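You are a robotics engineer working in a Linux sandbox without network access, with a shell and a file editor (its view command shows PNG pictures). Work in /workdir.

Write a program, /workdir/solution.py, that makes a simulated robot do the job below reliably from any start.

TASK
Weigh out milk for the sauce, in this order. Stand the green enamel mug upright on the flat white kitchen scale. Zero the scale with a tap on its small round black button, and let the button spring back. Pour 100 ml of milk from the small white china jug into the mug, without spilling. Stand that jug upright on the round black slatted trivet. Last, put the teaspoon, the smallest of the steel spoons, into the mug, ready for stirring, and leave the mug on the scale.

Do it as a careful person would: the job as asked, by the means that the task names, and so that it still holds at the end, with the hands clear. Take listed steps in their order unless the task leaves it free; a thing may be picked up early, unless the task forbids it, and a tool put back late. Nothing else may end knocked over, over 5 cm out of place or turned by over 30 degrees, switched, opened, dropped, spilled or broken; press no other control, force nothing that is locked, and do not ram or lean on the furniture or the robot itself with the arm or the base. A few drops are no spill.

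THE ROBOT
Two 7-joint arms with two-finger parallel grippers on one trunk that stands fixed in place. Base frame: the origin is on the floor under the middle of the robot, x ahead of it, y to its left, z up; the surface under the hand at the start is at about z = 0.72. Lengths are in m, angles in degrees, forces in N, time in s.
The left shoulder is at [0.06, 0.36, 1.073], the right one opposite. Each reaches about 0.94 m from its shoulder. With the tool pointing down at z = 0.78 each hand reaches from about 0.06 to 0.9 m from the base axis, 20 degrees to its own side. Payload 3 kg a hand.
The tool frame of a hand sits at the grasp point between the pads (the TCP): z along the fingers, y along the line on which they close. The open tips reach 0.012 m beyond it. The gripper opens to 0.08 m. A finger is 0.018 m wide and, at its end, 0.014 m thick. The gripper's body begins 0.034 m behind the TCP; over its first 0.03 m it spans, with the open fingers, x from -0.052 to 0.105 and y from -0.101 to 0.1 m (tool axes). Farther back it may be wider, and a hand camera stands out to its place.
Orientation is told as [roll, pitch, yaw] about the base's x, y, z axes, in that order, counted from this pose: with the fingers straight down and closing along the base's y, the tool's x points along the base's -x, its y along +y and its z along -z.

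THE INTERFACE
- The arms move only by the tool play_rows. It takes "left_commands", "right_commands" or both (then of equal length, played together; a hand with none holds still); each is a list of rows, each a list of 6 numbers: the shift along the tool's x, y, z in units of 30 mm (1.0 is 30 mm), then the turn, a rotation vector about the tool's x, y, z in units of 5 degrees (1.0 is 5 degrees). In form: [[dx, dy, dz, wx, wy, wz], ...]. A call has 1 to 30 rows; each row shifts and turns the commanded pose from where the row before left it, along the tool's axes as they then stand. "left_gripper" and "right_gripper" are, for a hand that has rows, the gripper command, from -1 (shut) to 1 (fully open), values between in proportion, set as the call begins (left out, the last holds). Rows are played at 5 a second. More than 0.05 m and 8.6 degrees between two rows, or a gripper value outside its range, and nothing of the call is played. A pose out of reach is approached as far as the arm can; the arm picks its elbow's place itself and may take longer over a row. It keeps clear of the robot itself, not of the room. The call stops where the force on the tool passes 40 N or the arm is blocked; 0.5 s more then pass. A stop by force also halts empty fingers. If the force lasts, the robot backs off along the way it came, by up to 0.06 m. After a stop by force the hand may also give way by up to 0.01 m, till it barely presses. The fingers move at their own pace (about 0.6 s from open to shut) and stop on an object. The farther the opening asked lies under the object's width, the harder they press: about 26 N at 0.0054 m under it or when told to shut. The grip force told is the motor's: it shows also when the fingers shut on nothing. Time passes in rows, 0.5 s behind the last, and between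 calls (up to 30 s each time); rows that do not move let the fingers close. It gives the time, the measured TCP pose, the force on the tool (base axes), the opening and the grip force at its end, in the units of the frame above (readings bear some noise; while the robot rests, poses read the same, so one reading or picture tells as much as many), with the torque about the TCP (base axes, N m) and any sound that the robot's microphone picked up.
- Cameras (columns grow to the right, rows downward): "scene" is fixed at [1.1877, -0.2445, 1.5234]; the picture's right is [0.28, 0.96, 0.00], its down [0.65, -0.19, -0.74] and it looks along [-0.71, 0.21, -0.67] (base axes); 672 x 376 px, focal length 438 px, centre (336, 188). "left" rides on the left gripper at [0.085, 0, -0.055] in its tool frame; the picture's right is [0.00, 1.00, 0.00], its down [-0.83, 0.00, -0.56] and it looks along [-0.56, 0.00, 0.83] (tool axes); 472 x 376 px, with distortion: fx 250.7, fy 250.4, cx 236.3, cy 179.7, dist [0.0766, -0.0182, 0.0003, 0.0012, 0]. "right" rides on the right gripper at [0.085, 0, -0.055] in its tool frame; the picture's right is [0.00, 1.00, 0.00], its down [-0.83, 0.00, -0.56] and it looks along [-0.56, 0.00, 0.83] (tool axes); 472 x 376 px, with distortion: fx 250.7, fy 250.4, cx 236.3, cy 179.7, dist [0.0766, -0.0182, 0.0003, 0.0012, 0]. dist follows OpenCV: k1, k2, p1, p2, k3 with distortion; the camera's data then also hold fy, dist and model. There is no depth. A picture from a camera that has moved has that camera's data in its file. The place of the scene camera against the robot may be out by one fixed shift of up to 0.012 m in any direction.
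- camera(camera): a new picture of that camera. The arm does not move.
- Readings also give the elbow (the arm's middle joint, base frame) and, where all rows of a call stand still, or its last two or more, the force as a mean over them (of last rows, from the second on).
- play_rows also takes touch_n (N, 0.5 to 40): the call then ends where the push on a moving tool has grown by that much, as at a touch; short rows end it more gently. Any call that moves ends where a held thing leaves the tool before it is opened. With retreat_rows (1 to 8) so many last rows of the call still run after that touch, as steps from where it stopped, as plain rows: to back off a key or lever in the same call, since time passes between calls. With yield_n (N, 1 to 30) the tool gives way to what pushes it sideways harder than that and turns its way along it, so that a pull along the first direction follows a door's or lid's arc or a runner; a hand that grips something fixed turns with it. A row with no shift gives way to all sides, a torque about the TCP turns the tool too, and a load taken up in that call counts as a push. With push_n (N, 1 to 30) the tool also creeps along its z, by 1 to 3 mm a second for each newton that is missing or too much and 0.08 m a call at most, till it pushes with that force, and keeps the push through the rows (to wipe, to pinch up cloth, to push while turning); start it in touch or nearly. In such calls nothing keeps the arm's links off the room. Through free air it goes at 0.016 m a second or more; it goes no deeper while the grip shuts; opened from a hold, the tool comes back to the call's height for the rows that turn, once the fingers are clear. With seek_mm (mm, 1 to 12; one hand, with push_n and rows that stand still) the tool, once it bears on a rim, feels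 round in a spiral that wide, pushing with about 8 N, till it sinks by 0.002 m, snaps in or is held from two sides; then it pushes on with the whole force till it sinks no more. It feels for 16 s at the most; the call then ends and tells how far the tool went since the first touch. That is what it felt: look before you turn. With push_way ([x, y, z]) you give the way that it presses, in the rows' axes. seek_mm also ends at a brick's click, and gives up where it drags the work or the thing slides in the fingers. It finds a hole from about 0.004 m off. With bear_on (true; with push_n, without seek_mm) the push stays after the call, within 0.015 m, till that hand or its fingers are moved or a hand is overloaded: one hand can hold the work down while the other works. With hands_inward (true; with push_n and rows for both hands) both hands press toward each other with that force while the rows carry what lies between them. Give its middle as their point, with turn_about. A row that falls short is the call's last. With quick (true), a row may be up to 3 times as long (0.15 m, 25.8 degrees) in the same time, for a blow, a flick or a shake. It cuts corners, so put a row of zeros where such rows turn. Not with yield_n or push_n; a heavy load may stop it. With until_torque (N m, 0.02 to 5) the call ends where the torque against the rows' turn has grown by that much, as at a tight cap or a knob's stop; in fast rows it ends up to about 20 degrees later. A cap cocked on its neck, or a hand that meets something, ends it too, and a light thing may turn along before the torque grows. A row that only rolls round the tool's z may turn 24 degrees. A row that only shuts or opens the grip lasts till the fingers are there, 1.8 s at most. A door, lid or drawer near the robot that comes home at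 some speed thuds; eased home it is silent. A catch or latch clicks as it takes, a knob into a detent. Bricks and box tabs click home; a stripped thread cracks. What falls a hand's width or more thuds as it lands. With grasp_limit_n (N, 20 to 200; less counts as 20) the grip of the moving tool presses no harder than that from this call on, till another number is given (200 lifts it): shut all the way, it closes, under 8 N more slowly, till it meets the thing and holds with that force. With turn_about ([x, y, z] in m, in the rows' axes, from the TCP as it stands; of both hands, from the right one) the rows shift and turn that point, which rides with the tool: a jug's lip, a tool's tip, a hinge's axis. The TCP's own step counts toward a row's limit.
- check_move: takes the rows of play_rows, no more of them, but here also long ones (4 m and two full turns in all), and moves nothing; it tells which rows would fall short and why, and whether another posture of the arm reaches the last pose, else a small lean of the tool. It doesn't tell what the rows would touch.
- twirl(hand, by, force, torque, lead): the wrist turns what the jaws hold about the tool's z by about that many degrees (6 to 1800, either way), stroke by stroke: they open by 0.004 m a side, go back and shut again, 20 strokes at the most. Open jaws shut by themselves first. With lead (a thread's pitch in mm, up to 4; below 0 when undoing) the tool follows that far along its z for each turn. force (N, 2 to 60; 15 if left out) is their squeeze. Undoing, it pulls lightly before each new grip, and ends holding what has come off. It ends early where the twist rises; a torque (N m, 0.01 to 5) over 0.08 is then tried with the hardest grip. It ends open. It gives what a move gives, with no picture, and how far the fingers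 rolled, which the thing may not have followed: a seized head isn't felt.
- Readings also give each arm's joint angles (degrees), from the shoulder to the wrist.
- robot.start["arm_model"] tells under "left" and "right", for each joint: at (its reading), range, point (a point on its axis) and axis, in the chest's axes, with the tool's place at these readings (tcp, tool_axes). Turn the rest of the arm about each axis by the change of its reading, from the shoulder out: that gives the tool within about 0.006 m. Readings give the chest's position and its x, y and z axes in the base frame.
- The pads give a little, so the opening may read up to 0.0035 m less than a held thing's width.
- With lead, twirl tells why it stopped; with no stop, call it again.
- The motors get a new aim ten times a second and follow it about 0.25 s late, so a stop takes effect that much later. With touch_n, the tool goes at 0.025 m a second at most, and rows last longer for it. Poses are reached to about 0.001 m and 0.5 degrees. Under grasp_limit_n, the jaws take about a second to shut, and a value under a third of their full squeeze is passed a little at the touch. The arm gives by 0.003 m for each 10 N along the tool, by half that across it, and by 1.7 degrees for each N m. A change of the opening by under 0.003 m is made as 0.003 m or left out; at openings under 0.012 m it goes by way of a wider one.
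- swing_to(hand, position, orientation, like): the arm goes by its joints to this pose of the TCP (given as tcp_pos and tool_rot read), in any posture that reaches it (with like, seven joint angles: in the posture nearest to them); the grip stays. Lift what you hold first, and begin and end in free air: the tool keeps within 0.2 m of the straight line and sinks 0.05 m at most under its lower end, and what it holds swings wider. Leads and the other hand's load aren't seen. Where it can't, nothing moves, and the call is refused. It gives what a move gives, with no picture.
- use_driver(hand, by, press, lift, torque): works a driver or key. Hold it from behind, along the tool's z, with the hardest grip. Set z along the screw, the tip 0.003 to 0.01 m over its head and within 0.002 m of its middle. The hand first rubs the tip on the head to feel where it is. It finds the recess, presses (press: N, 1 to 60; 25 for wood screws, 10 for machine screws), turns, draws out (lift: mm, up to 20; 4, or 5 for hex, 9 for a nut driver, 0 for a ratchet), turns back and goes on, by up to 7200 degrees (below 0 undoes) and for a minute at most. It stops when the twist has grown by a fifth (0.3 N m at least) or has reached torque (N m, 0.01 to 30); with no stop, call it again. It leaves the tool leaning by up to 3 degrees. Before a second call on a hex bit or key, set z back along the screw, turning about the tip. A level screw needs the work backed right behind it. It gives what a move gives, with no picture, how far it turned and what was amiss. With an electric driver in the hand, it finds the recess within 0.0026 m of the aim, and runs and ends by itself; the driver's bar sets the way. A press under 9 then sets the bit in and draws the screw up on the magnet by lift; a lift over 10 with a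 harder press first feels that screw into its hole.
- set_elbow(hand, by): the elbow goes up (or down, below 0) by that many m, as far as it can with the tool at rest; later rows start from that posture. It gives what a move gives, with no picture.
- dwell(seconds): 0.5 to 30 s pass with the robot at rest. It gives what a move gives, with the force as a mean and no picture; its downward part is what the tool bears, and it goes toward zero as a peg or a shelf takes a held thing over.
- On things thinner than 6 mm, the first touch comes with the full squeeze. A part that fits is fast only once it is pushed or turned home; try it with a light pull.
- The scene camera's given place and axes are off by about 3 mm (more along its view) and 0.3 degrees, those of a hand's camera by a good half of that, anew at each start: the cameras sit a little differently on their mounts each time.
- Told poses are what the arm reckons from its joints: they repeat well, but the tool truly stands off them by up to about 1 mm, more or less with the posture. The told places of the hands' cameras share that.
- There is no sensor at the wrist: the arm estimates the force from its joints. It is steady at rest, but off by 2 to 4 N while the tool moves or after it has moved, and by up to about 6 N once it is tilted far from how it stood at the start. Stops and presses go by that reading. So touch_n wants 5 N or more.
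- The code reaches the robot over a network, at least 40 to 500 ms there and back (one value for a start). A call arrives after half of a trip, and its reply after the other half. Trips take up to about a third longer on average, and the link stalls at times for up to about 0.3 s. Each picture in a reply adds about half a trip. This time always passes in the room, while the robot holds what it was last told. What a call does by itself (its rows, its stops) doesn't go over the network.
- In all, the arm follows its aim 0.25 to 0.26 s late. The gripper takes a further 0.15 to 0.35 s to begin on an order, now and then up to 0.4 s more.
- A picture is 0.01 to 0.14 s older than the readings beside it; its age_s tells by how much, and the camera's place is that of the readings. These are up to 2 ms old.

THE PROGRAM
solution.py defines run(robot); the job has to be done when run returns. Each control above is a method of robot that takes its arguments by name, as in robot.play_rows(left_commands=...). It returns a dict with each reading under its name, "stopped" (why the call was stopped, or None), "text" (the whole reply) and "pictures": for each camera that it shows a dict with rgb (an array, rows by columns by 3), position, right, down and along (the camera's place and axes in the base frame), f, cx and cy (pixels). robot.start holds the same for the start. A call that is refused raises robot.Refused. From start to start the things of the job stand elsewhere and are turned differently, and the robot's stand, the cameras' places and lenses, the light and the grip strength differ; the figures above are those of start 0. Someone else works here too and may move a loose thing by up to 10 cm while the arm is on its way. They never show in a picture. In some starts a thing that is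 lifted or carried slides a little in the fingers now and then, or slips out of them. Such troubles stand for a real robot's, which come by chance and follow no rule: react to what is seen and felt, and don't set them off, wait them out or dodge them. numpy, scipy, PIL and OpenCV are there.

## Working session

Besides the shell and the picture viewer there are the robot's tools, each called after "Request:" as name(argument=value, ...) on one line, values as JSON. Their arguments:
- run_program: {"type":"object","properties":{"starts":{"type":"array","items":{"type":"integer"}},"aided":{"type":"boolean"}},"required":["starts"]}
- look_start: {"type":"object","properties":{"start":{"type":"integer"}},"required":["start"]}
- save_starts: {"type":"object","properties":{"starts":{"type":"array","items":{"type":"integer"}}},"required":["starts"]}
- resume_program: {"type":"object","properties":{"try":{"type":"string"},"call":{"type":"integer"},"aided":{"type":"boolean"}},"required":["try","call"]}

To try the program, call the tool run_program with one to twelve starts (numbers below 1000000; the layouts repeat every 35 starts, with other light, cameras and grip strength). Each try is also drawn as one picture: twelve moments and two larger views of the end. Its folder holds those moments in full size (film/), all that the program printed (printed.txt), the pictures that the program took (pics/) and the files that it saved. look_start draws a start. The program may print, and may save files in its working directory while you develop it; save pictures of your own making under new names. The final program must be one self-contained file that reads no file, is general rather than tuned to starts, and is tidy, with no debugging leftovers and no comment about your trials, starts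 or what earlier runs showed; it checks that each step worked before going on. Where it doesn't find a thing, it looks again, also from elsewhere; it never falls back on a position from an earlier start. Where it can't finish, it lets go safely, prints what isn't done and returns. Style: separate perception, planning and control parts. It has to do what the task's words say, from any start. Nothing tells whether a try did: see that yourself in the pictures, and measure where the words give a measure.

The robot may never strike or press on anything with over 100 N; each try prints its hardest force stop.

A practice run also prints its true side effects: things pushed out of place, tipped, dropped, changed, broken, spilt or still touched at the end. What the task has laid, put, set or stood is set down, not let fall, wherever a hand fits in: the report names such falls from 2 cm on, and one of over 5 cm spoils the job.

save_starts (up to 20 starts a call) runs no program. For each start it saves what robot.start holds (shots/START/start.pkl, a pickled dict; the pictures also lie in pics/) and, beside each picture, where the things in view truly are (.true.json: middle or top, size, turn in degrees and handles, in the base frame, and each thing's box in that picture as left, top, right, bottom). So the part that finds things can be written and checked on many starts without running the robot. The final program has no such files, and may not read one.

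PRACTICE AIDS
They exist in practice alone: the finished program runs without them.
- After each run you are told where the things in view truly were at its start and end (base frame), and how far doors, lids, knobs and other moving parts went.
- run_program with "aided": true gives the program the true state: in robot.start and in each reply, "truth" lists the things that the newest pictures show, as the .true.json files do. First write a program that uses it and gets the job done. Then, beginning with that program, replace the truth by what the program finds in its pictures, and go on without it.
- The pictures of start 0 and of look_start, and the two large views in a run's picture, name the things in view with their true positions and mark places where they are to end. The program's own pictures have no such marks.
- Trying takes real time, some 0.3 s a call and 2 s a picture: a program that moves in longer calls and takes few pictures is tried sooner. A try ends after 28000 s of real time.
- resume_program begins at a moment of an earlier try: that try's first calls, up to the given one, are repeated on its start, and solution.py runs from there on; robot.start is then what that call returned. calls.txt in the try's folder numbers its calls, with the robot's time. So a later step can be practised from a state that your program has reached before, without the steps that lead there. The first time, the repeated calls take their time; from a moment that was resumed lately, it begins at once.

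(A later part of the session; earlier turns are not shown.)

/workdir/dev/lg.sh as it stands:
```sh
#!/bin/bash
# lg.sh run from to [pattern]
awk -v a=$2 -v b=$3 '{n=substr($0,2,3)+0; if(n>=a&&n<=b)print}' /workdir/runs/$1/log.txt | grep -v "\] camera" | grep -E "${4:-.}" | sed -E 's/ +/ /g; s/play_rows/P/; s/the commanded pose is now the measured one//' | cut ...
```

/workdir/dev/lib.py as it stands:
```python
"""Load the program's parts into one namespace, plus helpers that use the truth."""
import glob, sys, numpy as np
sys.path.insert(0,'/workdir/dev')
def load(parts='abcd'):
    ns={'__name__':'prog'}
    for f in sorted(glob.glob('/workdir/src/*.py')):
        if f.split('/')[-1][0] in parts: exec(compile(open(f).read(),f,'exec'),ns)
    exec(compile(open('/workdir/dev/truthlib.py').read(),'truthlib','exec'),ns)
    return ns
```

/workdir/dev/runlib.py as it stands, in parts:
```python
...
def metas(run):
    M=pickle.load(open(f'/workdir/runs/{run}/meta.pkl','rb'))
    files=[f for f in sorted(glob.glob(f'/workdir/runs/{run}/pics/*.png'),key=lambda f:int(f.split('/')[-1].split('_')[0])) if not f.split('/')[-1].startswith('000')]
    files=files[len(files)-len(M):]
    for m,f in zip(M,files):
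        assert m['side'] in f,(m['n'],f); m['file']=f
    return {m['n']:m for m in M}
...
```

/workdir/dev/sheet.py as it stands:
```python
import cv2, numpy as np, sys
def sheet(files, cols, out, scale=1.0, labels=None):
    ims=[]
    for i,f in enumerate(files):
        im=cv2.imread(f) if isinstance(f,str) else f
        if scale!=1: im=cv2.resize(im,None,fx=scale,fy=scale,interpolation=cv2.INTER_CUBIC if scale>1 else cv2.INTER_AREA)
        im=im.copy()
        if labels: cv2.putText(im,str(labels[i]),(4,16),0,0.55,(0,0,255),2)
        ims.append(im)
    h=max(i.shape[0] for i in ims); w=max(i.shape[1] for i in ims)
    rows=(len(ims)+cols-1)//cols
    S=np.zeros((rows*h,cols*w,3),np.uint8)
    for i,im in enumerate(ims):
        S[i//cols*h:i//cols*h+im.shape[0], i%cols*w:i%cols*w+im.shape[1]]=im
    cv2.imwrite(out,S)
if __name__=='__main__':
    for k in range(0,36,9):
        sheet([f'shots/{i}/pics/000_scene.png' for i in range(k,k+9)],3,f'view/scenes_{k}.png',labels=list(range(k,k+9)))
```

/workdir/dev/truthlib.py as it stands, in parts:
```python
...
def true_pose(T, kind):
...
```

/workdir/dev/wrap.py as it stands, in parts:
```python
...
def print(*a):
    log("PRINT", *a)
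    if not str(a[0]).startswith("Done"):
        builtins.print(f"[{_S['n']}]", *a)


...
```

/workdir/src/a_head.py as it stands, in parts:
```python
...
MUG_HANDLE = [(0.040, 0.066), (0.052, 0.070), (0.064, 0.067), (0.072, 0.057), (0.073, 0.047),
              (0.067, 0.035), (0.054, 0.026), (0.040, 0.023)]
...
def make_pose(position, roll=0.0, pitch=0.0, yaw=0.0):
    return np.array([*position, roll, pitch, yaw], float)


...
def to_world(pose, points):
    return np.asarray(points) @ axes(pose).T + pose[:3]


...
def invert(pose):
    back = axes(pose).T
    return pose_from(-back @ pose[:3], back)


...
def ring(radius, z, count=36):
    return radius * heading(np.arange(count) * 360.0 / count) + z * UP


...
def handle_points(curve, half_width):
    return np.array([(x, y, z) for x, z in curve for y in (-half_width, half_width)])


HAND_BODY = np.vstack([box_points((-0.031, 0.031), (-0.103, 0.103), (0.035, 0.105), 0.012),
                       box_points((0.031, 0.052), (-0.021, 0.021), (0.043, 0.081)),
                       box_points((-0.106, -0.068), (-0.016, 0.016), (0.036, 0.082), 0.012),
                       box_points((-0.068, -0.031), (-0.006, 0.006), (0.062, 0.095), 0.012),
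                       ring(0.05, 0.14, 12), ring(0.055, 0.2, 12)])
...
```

View /workdir/view/a.png

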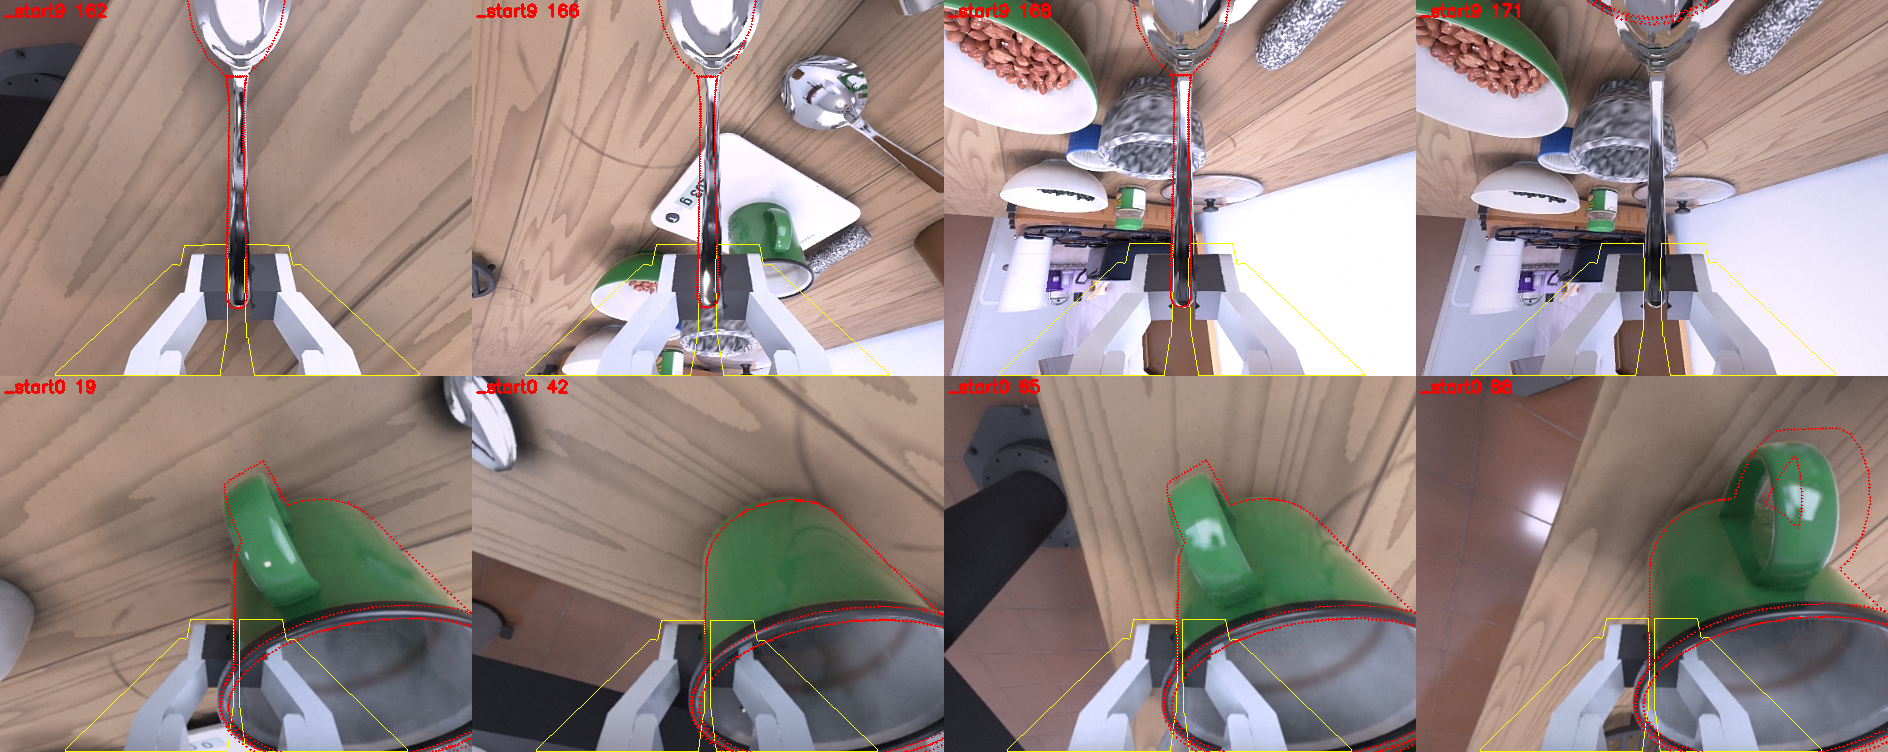

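```bash
cd /workdir && dev/lg.sh 011_start0 10 103 "HOLD|PLAN" | head -14; echo; dev/lg.sh 011_start13 56 175 "HOLD|READ [1-9N]|PRINT|STOP" | cut -c1-130 | awk 'NR<12 || /READ|PRINT|STOP/'; dev/lg.sh 011_start13 160 250 | grep -v "swing_to" | cut -c1-175 | tail -62
```

```text
[ 11 32.9] PLAN left 0.5 of 27 [ 0.02 0.034 0.064 0. 0. 150. ] [-10. -14. 27. 144. 8. 49. -13.]
[ 19 42.6] HOLD mug 0.55 [ 0.0233 0.0316 0.0723 -0. -1.8139 150. ] err [ 1.2 -0.6 -8.9] [-0.9 -1.4 -0.2] tilt 0
[ 21 59.1] HOLD mug 0.7 [ 0.0233 0.0316 0.0723 -0. -1.8139 150. ] err [ 2.9 -1.6 -6.2] [-0. -0. -0.1] tilt 2
[ 23 61.6] HOLD mug 0.71 [ 0.0233 0.0316 0.0723 -0. -1.8139 150. ] err [ 2.8 -1.6 -5.5] [-0. 0.1 0. ] tilt 2
[ 25 64.2] HOLD mug 0.7 [ 0.0233 0.0316 0.0723 -0. -1.8139 150. ] err [ 3. -1.4 -6.2] [-0.3 0.1 0.1] tilt 2
[ 27 66.6] HOLD mug 0.7 [ 0.0233 0.0316 0.0723 -0. -1.8139 150. ] err [ 2.6 -0.8 -5.5] [-0.3 0.1 0.2] tilt 2
[ 34 85.1] PLAN left 0.4 of 20 [ 0.02 -0.034 0.064 0. 0. 390. ] [ 13. -20. 5. 151. 2. 49. -133.]
[ 42 95.1] HOLD mug 0.52 [ 0.016 -0.0358 0.0728 0. -2.4244 30. ] err [-1.7 -1. -8.1] [-1.2 1.9 -1.2] tilt 0
[ 44 112.5] HOLD mug 0.68 [ 0.016 -0.0358 0.0728 0. -2.4244 30. ] err [-2.6 -1.7 -6.2] [-0.1 -0. -0.9] tilt 2
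[ 46 115.1] HOLD mug 0.68 [ 0.016 -0.0358 0.0728 0. -2.4244 30. ] err [-4.2 -0.4 -5.9] [-0.2 -0.1 -0.5] tilt 2
[ 48 117.8] HOLD mug 0.61 [ 0.016 -0.0358 0.0728 0. -2.4244 30. ] err [-3.4 2.4 -5.9] [-0. -0.3 -1.1] tilt 3
[ 50 120.2] HOLD mug 0.62 [ 0.016 -0.0358 0.0728 0. -2.4244 30. ] err [-4. 1.9 -6.5] [ 0.1 -0.3 -1.1] tilt 3
[ 57 138.4] PLAN left 0.0 of 17 [ 0.02 0.034 0.064 0. 0. 150. ] [ -6. -23. 30. 151. 15. 50. -76.]
[ 65 148.5] HOLD mug 0.59 [ 0.0237 0.0313 0.0728 -0. -2.0213 150. ] err [ 0.3 -2.2 -8.1] [-1.2 -1.4 0.4] tilt 0

[ 63 129.7] HOLD jug 0.92 [-0.0014 -0. 0.0897 -0. -0.5111 0. ] err [ 0.4 0.4 -1.7] [0.1 0.4 0. ] tilt 0
[ 65 135.0] HOLD jug 0.73 [-0.0014 -0. 0.0897 0. -0.5111 0. ] err [ 0.2 -0.4 -2. ] [-0.1 1. -0.1] tilt 1
[ 67 139.6] HOLD jug 0.68 [-0.0014 -0. 0.0897 -0. -0.5111 -0. ] err [ 1.2 -0.7 -1.7] [-0.2 0.9 0.1] tilt 1
[ 69 144.4] HOLD jug 0.67 [-0.0014 -0. 0.0897 0. -0.5111 -0. ] err [ 1.2 -1.6 -2.9] [0. 1.1 0.3] tilt 1
[ 71 146.1] HOLD jug 0.66 [-0.0014 -0. 0.0897 0. -0.5111 -0. ] err [ 1.6 -1.3 -3. ] [-0.1 1.1 0.2] tilt 1
[ 76 156.1] HOLD jug 0.76 [-0.0014 -0. 0.0897 -0. -0.5111 0. ] err [ 1.9 -0.8 -2.1] [0. 0.3 0.4] tilt 22
[ 79 158.2] HOLD jug 0.82 [-0.0014 -0. 0.0897 -0. -0.5111 0. ] err [ 1.4 -0.8 -1.8] [0. 1. 0.3] tilt 24
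[ 82 160.4] HOLD jug 0.84 [-0.0014 -0. 0.0897 -0. -0.5111 0. ] err [ 0.4 -0.2 -2.7] [-0.2 0. 0.2] tilt 28
[ 85 162.6] HOLD jug 0.71 [-0.0014 -0. 0.0897 -0. -0.5111 0. ] err [ 1.8 -0.2 -1.5] [0. 0.2 0.5] tilt 31
[ 88 164.8] HOLD jug 0.66 [-0.0014 -0. 0.0897 -0. -0.5111 0. ] err [ 1.8 -0.1 -1.8] [0.1 1. 0.5] tilt 33
[ 91 167.1] HOLD jug 0.69 [-0.0014 -0. 0.0897 -0. -0.5111 0. ] err [ 1.9 0.1 -2.3] [-0. 0.2 0.5] tilt 37
[101 173.6] READ 2
[104 175.8] READ 11
[107 178.0] READ 22
[110 180.2] READ 35
[113 182.6] READ 49
[116 184.8] READ 64
[119 187.1] READ 80
[122 189.1] READ 90
[125 191.2] READ 96
[128 193.2] READ 99
[131 195.2] READ 101
[135 200.3] READ 102
[141 214.0] PRINT Done: pour 100 ml of milk
[155 239.5] PRINT Done: stand the jug on the trivet
[184 292.6] HOLD spoon 0.77 [ -0.0501 -0. 0.0149 0. 20. 180. ] err [ 2.6 -3.4 21.4] [0. 0.4 0.8] tilt 10
[185 294.3] P left 5 {'touch_n': 8} -> [0.4998, 0.0072, 0.7606, 0.0, 19.7, -40.2] w 0.0081 g 44.8 F [-0.1, -1.0, -0.9] q [3, 50, 39, 104, -36, 61, 21] STOP stopped in row 3 (l
[185 294.3] move short [ 0.0016 -0.0003 0.0137 -0. -0.3 0.1849]
[186 295.9] P left 20 {'touch_n': 6} -> [0.4999, 0.0075, 0.7605, 0.0, 19.4, -40.2] w 0.0081 g 44.9 F [0.2, -1.0, 0.2] q [3, 50, 39, 104, -36, 61, 21] STOP stopped in row 4 (le
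[186 295.9] move short [ 0.0017 -0. 0.0286 -0. -0.6 0.1849]
[187 297.8] P left 4 {'left_gripper': -0.24880952380952392} -> [0.5001, 0.0075, 0.7607, -0.1, 19.8, -40.2] w 0.03 g 0.0 F [0.5, -1.1, 0.1] q [3, 51, 39, 104, -36, 61, 20] 
[188 300.9] P left 12 {} -> [0.509, -0.0005, 0.8585, -0.1, 19.8, -40.3] w 0.03 g 0.0 F [-0.3, -1.6, -2.8] q [1, 41, 44, 103, -29, 70, 17] 
[189 300.9] SEE spoon 0.9 [ 0.4632 0.0393 0.72 0. -0. 139.6619] err [ 2.2 -0.7 0. ] [0. 0. 0.7] tilt 0
[190 303.7] P left 8 {} -> [0.5096, -0.0017, 1.0002, -0.1, 19.8, -40.3] w 0.03 g 0.0 F [-2.1, -0.7, -2.2] q [-4, 30, 51, 98, -20, 84, 13] 
[194 310.1] P left 11 {} -> [0.4498, 0.14, 1.0591, 6.1, 21.9, 0.1] w 0.03 g 0.1 F [-1.2, -0.2, -1.4] q [9, -3, 18, 121, 5, 84, 24] 
[196 313.3] P left 11 {} -> [0.3597, 0.4511, 1.1295, -20.1, 13.9, 0.1] w 0.03 g 0.0 F [-1.1, -1.5, 0.0] q [-7, -32, -15, 139, 7, 92, -17] 
[197 316.2] P right 11 {} -> [0.4499, -0.1398, 1.0606, -5.9, 22.4, 0.0] w 0.0801 g 0.0 F [1.6, -0.3, -1.1] q [9, -3, 18, 121, 6, 85, 24] 
[199 319.5] P right 11 {} -> [0.3597, -0.4501, 1.1303, 20.4, 14.5, 0.2] w 0.0801 g 0.1 F [-0.4, 0.8, -0.6] q [-7, -32, -15, 138, 7, 93, -17] 
[199 319.5] SEE mug 0.38 [ 0.8754 -0.4623 0.72 0. -0. 155.9221] err [ 238.9 -605.7 -18. ] [ 0. 0. 33.9] tilt 0
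[200 346.4] PLAN left 2.4 of 49 [ 0.042 0. 0.015 0. 20. 180. ] [-38. 18. 81. 122. -17. 77. 12.]
[201 348.4] P left 7 {'left_gripper': 0.2649999999999999} -> [0.43, 0.0665, 0.8346, -0.1, 20.1, -40.7] w 0.051 g 0.1 F [-0.1, -0.5, 0.3] q [-17, 36, 56, 126, -34, 60, 23] 
[202 348.4] SEE spoon 0.89 [ 0.462 0.0407 0.72 0. -0. 139.9926] err [1. 0.7 0. ] [0. 0. 1.] tilt 0
[203 350.7] P left 6 {'left_gripper': 0.2649999999999999} -> [0.4294, 0.0686, 0.771, -0.1, 20.2, -40.1] w 0.051 g 0.1 F [-0.7, -1.0, -0.3] q [-11, 43, 48, 124, -40, 55, 26] 
[204 350.7] SEE spoon 0.78 [ 0.4618 0.0409 0.72 0. -0. 139.9136] err [0.8 0.9 0. ] [0. 0. 0.9] tilt 0
[205 353.8] P left 10 {'touch_n': 8} -> [0.4295, 0.0683, 0.7357, -0.1, 20.2, -40.1] w 0.051 g 0.0 F [-1.3, -2.1, -0.3] q [-8, 47, 44, 122, -44, 53, 28] 
[206 355.7] P left 4 {'left_gripper': -1.0} -> [0.4295, 0.0683, 0.7357, -0.1, 20.2, -40.1] w 0.0274 g 44.8 F [-1.3, -2.0, -0.4] q [-8, 47, 44, 122, -44, 53, 28] 
[207 357.3] P left 4 {} -> [0.4306, 0.068, 0.7496, -0.2, 20.2, -40.1] w 0.0274 g 45.3 F [-1.2, -2.0, -3.1] q [-9, 46, 45, 123, -43, 54, 27] 
[208 357.3] HOLD spoon 0.75 [ 0.0419 -0. 0.0149 0. 20. 180. ] err [0.6 1. 0.6] [ 0.2 -0.2 1. ] tilt 0
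[209 361.7] P left 16 {} -> [0.4296, 0.0681, 0.8554, -0.2, 20.2, -40.1] w 0.0274 g 45.2 F [-0.8, 0.3, -3.3] q [-19, 33, 58, 126, -32, 62, 21] 
[210 361.7] HOLD spoon 0.59 [ 0.0419 -0. 0.0149 0. 20. 180. ] err [0.6 1.1 1.4] [ 0.2 -0.2 1. ] tilt 0
[211 364.2] P left 7 {} -> [0.3544, 0.0535, 0.8555, 0.2, 19.9, -50.0] w 0.0274 g 45.0 F [0.6, -0.7, -1.9] q [-20, 29, 65, 136, -32, 58, 21] 
[212 364.2] HOLD spoon 0.74 [ 0.0419 -0. 0.0149 0. 20. 180. ] err [0.3 0.4 0.7] [-0.2 0.1 0.9] tilt 0
[213 366.7] P left 7 {} -> [0.279, 0.0372, 0.8551, 0.1, 20.1, -60.2] w 0.0274 g 45.1 F [-1.1, -0.4, -2.1] q [-19, 26, 72, 142, -32, 56, 20] 
[214 366.7] HOLD spoon 0.78 [ 0.0419 -0. 0.0149 0. 20. 180. ] err [0.8 0.9 1.2] [-0.1 -0.1 0.8] tilt 0
[215 370.7] P left 14 {} -> [0.2791, 0.0368, 0.7609, 0.1, 20.1, -60.2] w 0.0274 g 44.6 F [0.2, -1.0, -0.9] q [-2, 38, 51, 139, -46, 48, 29] 
[216 370.7] HOLD spoon 0.76 [ 0.0419 -0. 0.0149 0. 20. 180. ] err [0.9 0.5 1. ] [-0.1 -0.1 0.8] tilt 0
[217 372.8] P left 5 {'touch_n': 8} -> [0.279, 0.0376, 0.747, 0.1, 20.1, -60.2] w 0.0274 g 45.3 F [0.8, -1.1, -0.9] q [0, 40, 49, 138, -49, 48, 31] 
[218 375.8] P left 12 {'touch_n': 6} -> [0.2796, 0.0369, 0.7357, 0.1, 20.1, -60.2] w 0.0274 g 44.5 F [0.2, -1.4, -0.2] q [1, 42, 47, 137, -51, 47, 31] STOP stopped in row 11 (
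[218 375.8] move short [ 0.0005 0.0006 0.0038 0.1 0.1 -0.2 ]
[219 377.7] P left 4 {'left_gripper': 0.2649999999999999} -> [0.2795, 0.0368, 0.7357, 0.1, 20.1, -60.2] w 0.0504 g 0.2 F [0.3, -1.3, -0.3] q [1, 42, 47, 137, -51, 47, 31] 
[220 380.8] P left 12 {} -> [0.2855, 0.0268, 0.8334, 0.1, 20.1, -60.2] w 0.0504 g 0.1 F [0.0, -1.4, -2.4] q [-11, 30, 64, 140, -36, 55, 23] 
[221 380.8] SEE spoon 0.84 [ 0.3012 -0.0005 0.72 0. -0. 119.2866] err [ 1.2 -0.5 0. ] [0. 0. 0.3] tilt 0
[222 384.8] P left 9 {} -> [0.2854, 0.027, 1.0003, 0.1, 20.0, -60.2] w 0.0504 g 0.0 F [-0.5, -0.8, -2.0] q [-49, 26, 109, 135, -23, 77, 17] 
[224 392.4] PLAN right 0.7 of 37 [ -0.05 0. 0.015 0. 20. 180. ] [ 18. -21. 26. 151. 39. 50. 78.]
[225 394.5] P right 7 {'right_gripper': -0.24880952380952392} -> [0.3256, -0.0448, 0.8349, 0.1, 20.0, -60.8] w 0.0297 g 0.1 F [0.0, 1.0, 0.1] q [19, 8, 30, 153, 50, 20, 62] 
[226 394.5] SEE spoon 0.91 [ 0.3005 -0. 0.72 0. -0. 119.2967] err [ 0.5 -0. 0. ] [0. 0. 0.3] tilt 0
[227 396.7] P right 6 {'right_gripper': -0.24880952380952392} -> [0.3247, -0.0436, 0.7697, 0.0, 20.0, -60.8] w 0.0297 g 0.1 F [0.4, 0.0, -0.4] q [18, 23, 32, 149, 56, 8, 53] 
[228 396.7] SEE spoon 0.9 [ 0.3002 0.0007 0.72 0. -0. 119.071 ] err [0.2 0.7 0. ] [0. 0. 0.1] tilt 0
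[229 399.8] P right 10 {'touch_n': 8} -> [0.3248, -0.0434, 0.7358, 0.0, 20.0, -61.3] w 0.0297 g 0.0 F [0.1, 1.8, -0.1] q [15, 32, 34, 146, 59, 2, 47] 
[230 401.7] P right 4 {'right_gripper': -1.0} -> [0.3247, -0.0434, 0.7354, 0.0, 20.0, -61.3] w 0.0078 g 45.4 F [0.6, 1.6, -0.3] q [15, 32, 34, 146, 59, 2, 47] 
[231 403.2] P right 4 {} -> [0.3241, -0.0435, 0.7495, 0.0, 19.9, -61.3] w 0.0078 g 44.8 F [0.0, 0.4, -2.7] q [16, 28, 34, 147, 58, 4, 49] 
[232 403.2] HOLD spoon 0.85 [ -0.0501 -0. 0.0149 0. 20. -180. ] err [1.1 0.4 1.6] [ 0. 0.1 -0.3] tilt 0
[233 407.8] P right 17 {} -> [0.3247, -0.0437, 0.8654, 0.0, 19.9, -61.3] w 0.0078 g 45.2 F [-2.5, 1.7, -1.9] q [20, 1, 29, 154, 47, 25, 67] 
[234 407.8] HOLD spoon 0.85 [ -0.0501 -0. 0.0149 -0. 20. -180. ] err [0.7 0.2 2.5] [ 0. 0.1 -0.3] tilt 1
[235 414.2] P right 26 {} -> [0.6145, -0.2823, 0.9093, 0.0, -8.0, -60.7] w 0.0078 g 44.9 F [0.5, -0.1, -0.5] q [5, 14, 4, 127, -14, 37, 81] 
[236 414.2] HOLD spoon 0.6 [ -0.0501 -0. 0.0149 0. 20. -180. ] err [ 2.3 -2.8 36.7] [ 0. 28. 0.3] tilt 30
[237 420.5] P right 26 {} -> [0.9003, -0.5126, 0.9509, 0.1, -36.0, -60.3] w 0.0078 g 45.4 F [1.5, 0.1, -2.4] q [-1, 59, -10, 54, -27, 50, 70] 
[238 420.5] HOLD spoon 0.31 [ -0.0501 0. 0.0149 -0. 20. -180. ] err [ 2.6 -3.9 60.1] [-0.1 56. 0.6] tilt 58
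[239 422.8] P right 7 {} -> [0.902, -0.5085, 0.9193, 0.1, -36.0, -60.3] w 0.0 g 35.3 F [1.6, 0.6, -0.1] q [0, 62, -11, 53, -27, 48, 72] STOP stopped in row 7 (right hand): the
[239 422.8] move short [-0.0004 0.0004 0.0011 0.1 0. -0.3 ]
[240 424.5] dwell right 0 {'seconds': 1.0} -> [0.9021, -0.5087, 0.9193, 0.1, -36.0, -60.3] w 0.0 g 35.0 F [1.5, 0.7, -0.4] q [0, 62, -11, 53, -27, 48, 72] 
[242 426.8] P right 4 {'right_gripper': -0.24880952380952392} -> [0.9021, -0.5087, 0.9193, 0.1, -36.0, -60.3] w 0.03 g 0.1 F [1.5, 0.7, -0.4] q [0, 62, -11, 53, -27, 48, 72] 
[243 429.9] P right 12 {} -> [0.8915, -0.4906, 1.0129, 0.2, -36.0, -60.3] w 0.03 g 0.1 F [2.3, -0.3, -0.9] q [2, 52, -11, 57, -27, 54, 70] 
[244 429.9] SEE spoon 0.25 [ 0.9308 -0.6149 0.72 0. -0. 5.3924] err [-59.2 -93.9 3. ] [ 0. 0. -168.6] tilt 176
[244 429.9] PRINT Trying again: the spoon slipped out.
[248 437.5] P left 11 {} -> [0.4501, 0.1395, 1.06, 6.1, 21.9, -0.1] w 0.0504 g 0.1 F [-2.0, -0.6, -1.5] q [9, -3, 18, 121, 5, 84, 24] 
[250 440.8] P left 11 {} -> [0.3601, 0.4506, 1.1295, -20.0, 13.9, 0.0] w 0.0504 g 0.1 F [0.2, -0.6, -0.1] q [-7, -32, -15, 139, 7, 92, -17] 
```

```bash
cd /workdir && dev/lg.sh 011_start13 160 185 | cut -c1-150; cd dev; python runlib.py 4 011_start13:167h,175h,178h,180h,184h,198m,193m,195m 2>&1 | tail -2
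```

```text
[160 256.2] P left 7 {'left_gripper': -0.24880952380952392} -> [0.4299, 0.084, 0.8346, 0.1, 19.8, -49.7] w 0.0302 g 0.0 F [-0.3, -0.1, -0.2] q [-14, 3
[161 256.2] SEE spoon 0.89 [ 0.3981 0.1202 0.72 0. -0. 130.7292] err [ 2.1 -1.8 0. ] [0. 0. 0.7] tilt 0
[162 258.5] P left 6 {'left_gripper': -0.24880952380952392} -> [0.4316, 0.0815, 0.7702, 0.1, 19.8, -49.2] w 0.0302 g 0.2 F [0.0, -1.4, -0.5] q [-7, 39
[163 258.5] SEE spoon 0.88 [ 0.3982 0.1202 0.72 0. -0. 130.5954] err [ 2.2 -1.8 0. ] [0. 0. 0.6] tilt 0
[164 261.6] P left 10 {'touch_n': 8} -> [0.4321, 0.0814, 0.7351, 0.1, 19.8, -49.2] w 0.0302 g 0.1 F [0.2, -0.7, -0.2] q [-5, 44, 40, 124, -44, 51, 19]
[165 263.5] P left 4 {'left_gripper': -1.0} -> [0.4321, 0.0814, 0.7351, 0.1, 19.8, -49.2] w 0.0078 g 44.9 F [0.1, -0.9, -0.2] q [-5, 44, 40, 124, -44,
[166 265.0] P left 4 {} -> [0.4323, 0.0816, 0.749, 0.1, 19.7, -49.2] w 0.0078 g 45.0 F [-1.3, -1.6, -3.0] q [-6, 42, 41, 125, -42, 52, 18] 
[167 265.0] HOLD spoon 0.82 [ -0.0501 0. 0.0149 0. 20. 180. ] err [ 2.7 -2.5 -0.1] [-0.1 0.3 -0.2] tilt 0
[168 269.5] P left 16 {} -> [0.4319, 0.0819, 0.8545, 0.1, 19.7, -49.2] w 0.0078 g 45.0 F [0.7, -0.6, -3.3] q [-15, 28, 53, 128, -30, 59, 11] 
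[169 269.5] HOLD spoon 0.81 [ -0.0501 -0. 0.0149 0. 20. 180. ] err [ 3.3 -3.2 0.4] [-0.1 0.3 -0.2] tilt 0
[170 272.9] P left 11 {} -> [0.5589, 0.0935, 0.8993, 0.2, -8.1, -44.6] w 0.0081 g 45.2 F [-0.1, -0.5, -0.6] q [-26, 25, 53, 128, -33, 32, 6] 
[171 272.9] HOLD spoon 0.34 [ -0.0373 0. 0.0164 -0. -4.7703 180. ] err [ 4.1 -5. 60.7] [-0.2 3.3 0.4] tilt 32
[172 276.1] P left 10 {} -> [0.6787, 0.1098, 0.9421, 0.3, -36.4, -40.2] w 0.0081 g 45.1 F [0.2, 1.3, -1.2] q [-24, 32, 42, 121, -40, 3, 7] 
[173 276.1] HOLD spoon 0.45 [ -0.0501 -0. 0.0149 0. 20. 180. ] err [ 4.1 -3.2 66.1] [-0.4 56.4 1.6] tilt 61
[174 277.7] P left 2 {} -> [0.6783, 0.1097, 0.9371, 0.3, -36.3, -40.2] w 0.0081 g 45.1 F [0.4, 2.6, -0.3] q [-23, 32, 41, 121, -41, 2, 7] 
[175 277.7] HOLD spoon 0.5 [ -0.0501 -0. 0.0149 -0. 20. 180. ] err [ 3.6 -3.2 66.2] [-0.4 56.3 1.6] tilt 61
[176 277.7] SEE mug 0.09 [ 0.7254 -0.043 0.72 0. -0. 131.0827] err [ 89. -186.5 -18. ] [0. 0. 9.1] tilt 0
[176 277.7] PRINT Trying again: the mug is not in view.
[177 282.5] P left 11 {} -> [0.7048, 0.0872, 0.902, 0.0, 19.8, -39.8] w 0.0081 g 44.5 F [-1.4, 0.0, -1.1] q [4, 58, 36, 60, -33, 91, -3] 
[178 282.5] HOLD spoon 0.48 [ -0.0367 0. 0.0073 -0. -14.7039 180. ] err [ 15.4 -12.8 40.8] [ -0. -34.5 0.2] tilt 5
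[179 285.7] P left 10 {} -> [0.6018, 0.0473, 0.8552, 0.1, 19.7, -39.7] w 0.0081 g 44.7 F [-0.3, -0.2, -0.9] q [-1, 48, 40, 89, -32, 76, 9] 
[180 285.7] HOLD spoon 0.36 [ -0.0376 0. 0.0114 -0. -5.1766 -180. ] err [10.9 -9.9 40.6] [ -0.1 -24.9 0.3] tilt 9
[181 288.7] P left 9 {} -> [0.4993, 0.0073, 0.8547, 0.1, 19.7, -40.2] w 0.0081 g 44.8 F [1.0, -0.6, -1.6] q [-2, 40, 45, 106, -29, 68, 18] 
[182 288.7] HOLD spoon 0.77 [ -0.0501 -0. 0.0149 0. 20. 180. ] err [ 3.1 -3.4 20.6] [-0.1 0.3 0.8] tilt 9
[183 292.6] P left 14 {} -> [0.4998, 0.0073, 0.7606, 0.0, 19.6, -40.2] w 0.0081 g 44.8 F [-0.9, -0.4, -0.1] q [3, 50, 39, 104, -36, 61, 21] 
[184 292.6] HOLD spoon 0.77 [ -0.0501 -0. 0.0149 0. 20. 180. ] err [ 2.6 -3.4 21.4] [0. 0.4 0.8] tilt 10
[185 294.3] P left 5 {'touch_n': 8} -> [0.4998, 0.0072, 0.7606, 0.0, 19.7, -40.2] w 0.0081 g 44.8 F [-0.1, -1.0, -0.9] q [3, 50, 39, 104, -36, 61, 21]
[185 294.3] move short [ 0.0016 -0.0003 0.0137 -0. -0.3 0.1849]
```

View /workdir/view/a.png

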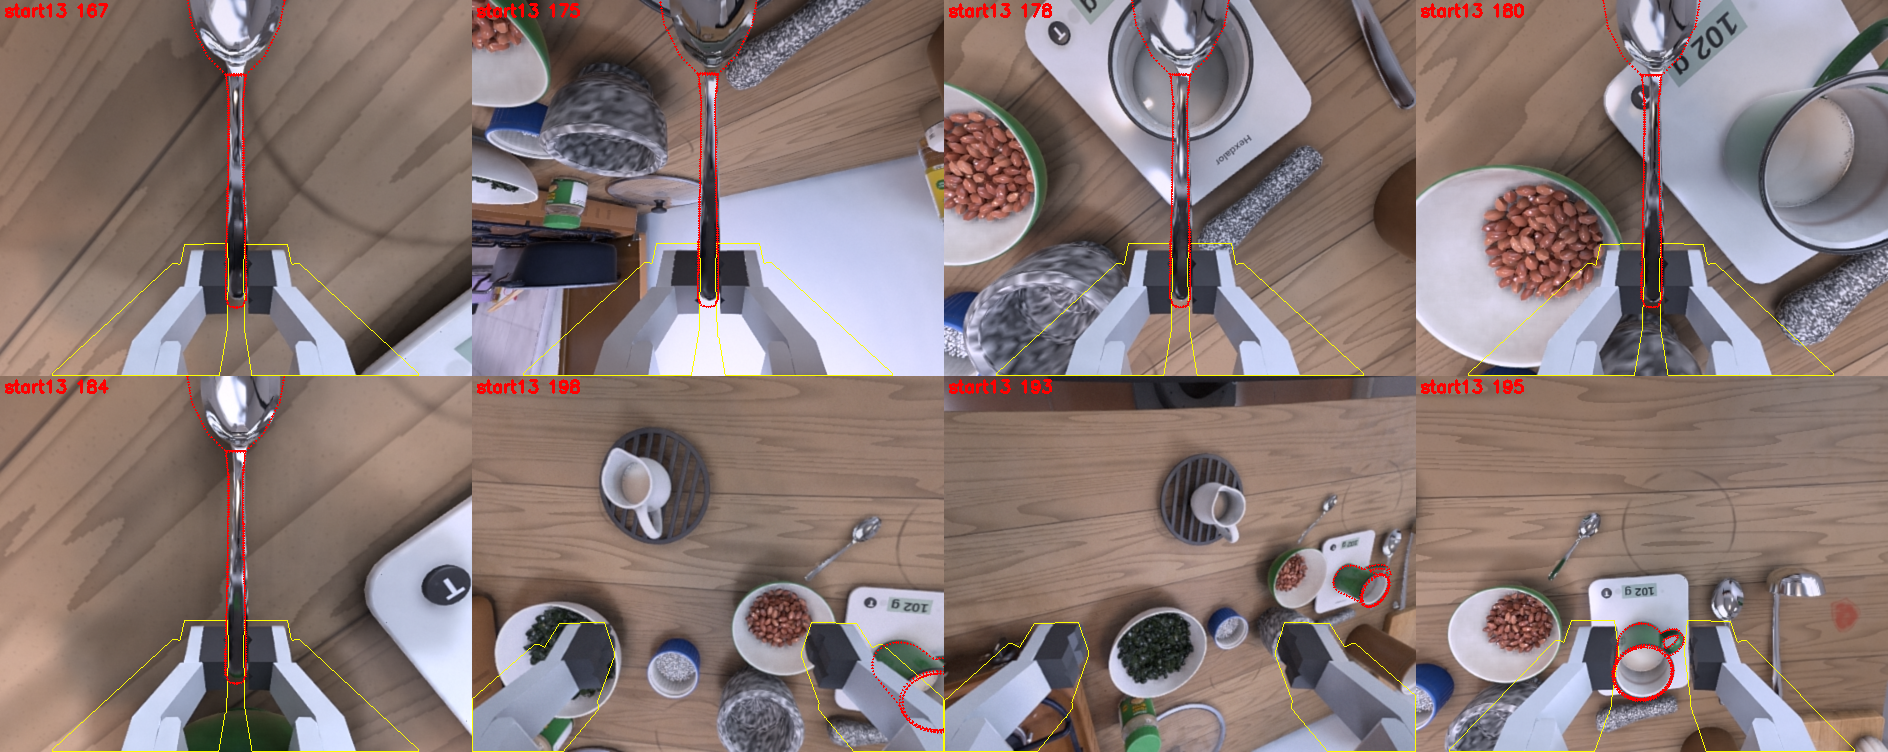

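```bash
cd /workdir/dev && cat > t_hit.py <<'E'
from runlib import *
M=metas('011_start24')
for n in (43,50,55,62,67,75,79,96,99,108,116):
    t=M[n]['truth'].get('enamel mug')
    print(n, t and (true_pose(M[n]['truth'],'mug').round(4), t['tilt']))
for hand,n in ((make_pose((0.5414, 0.1419, 0.7778), -18.1, 9.9, 60.3),43),(make_pose((0.5414, 0.1419, 0.7778), -18.1, 9.9, 60.3),50)):
    mug=true_pose(M[n]['truth'],'mug')
    P=to_world(invert(hand),to_world(mug,np.vstack([ring(0.044,0.08,24),handle_points(MUG_HANDLE,0.008)])))
    d=cKDTree(HAND_BODY).query(P)[0]
    print(n); print(np.c_[P,d][np.argsort(d)[:7]].round(3))
E
python t_hit.py; python runlib.py 4 011_start24:43m,50m,67m,75m,96m,105,108,111; grep -n "sound\|thud\|click" ../runs/011_start24/log.txt | cut -c1-100 | head -3
```

```text
43 (array([  0.6091,   0.1876,   0.738 ,   0.    ,   0.    , 129.    ]), 0)
50 (array([  0.6103,   0.1887,   0.738 ,   0.    ,   0.    , 130.    ]), 0)
55 (array([  0.6103,   0.1887,   0.738 ,   0.    ,   0.    , 130.    ]), 0)
62 (array([  0.6129,   0.1933,   0.738 ,   0.    ,   0.    , 133.    ]), 0)
67 (array([  0.6129,   0.1933,   0.738 ,   0.    ,   0.    , 133.    ]), 0)
75 (array([  0.6978,   0.2032,   0.738 ,   0.    ,   0.    , 100.    ]), 0)
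79 (array([  0.6978,   0.2032,   0.738 ,   0.    ,   0.    , 100.    ]), 0)
96 (array([  0.6978,   0.2032,   0.738 ,   0.    ,   0.    , 100.    ]), 0)
99 (array([  0.6978,   0.2032,   0.738 ,   0.    ,   0.    , 100.    ]), 0)
108 (array([ 0.6995,  0.2062,  0.738 ,  0.    ,  0.    , 99.    ]), 0)
116 (array([ 0.7039,  0.2141,  0.738 ,  0.    ,  0.    , 97.    ]), 0)
43
[[ 0.038 -0.016  0.045  0.003]
 [ 0.022 -0.044  0.033  0.003]
 [ 0.03  -0.024  0.041  0.004]
 [ 0.025 -0.033  0.037  0.005]
 [ 0.048 -0.011  0.048  0.006]
 [ 0.022 -0.055  0.029  0.007]
 [ 0.059 -0.009  0.051  0.007]]
50
[[ 0.039 -0.017  0.044  0.004]
 [ 0.024 -0.045  0.033  0.004]
 [ 0.049 -0.012  0.048  0.005]
 [ 0.031 -0.025  0.041  0.005]
 [ 0.026 -0.034  0.036  0.005]
 [ 0.024 -0.056  0.029  0.007]
 [ 0.059 -0.009  0.051  0.008]]
```

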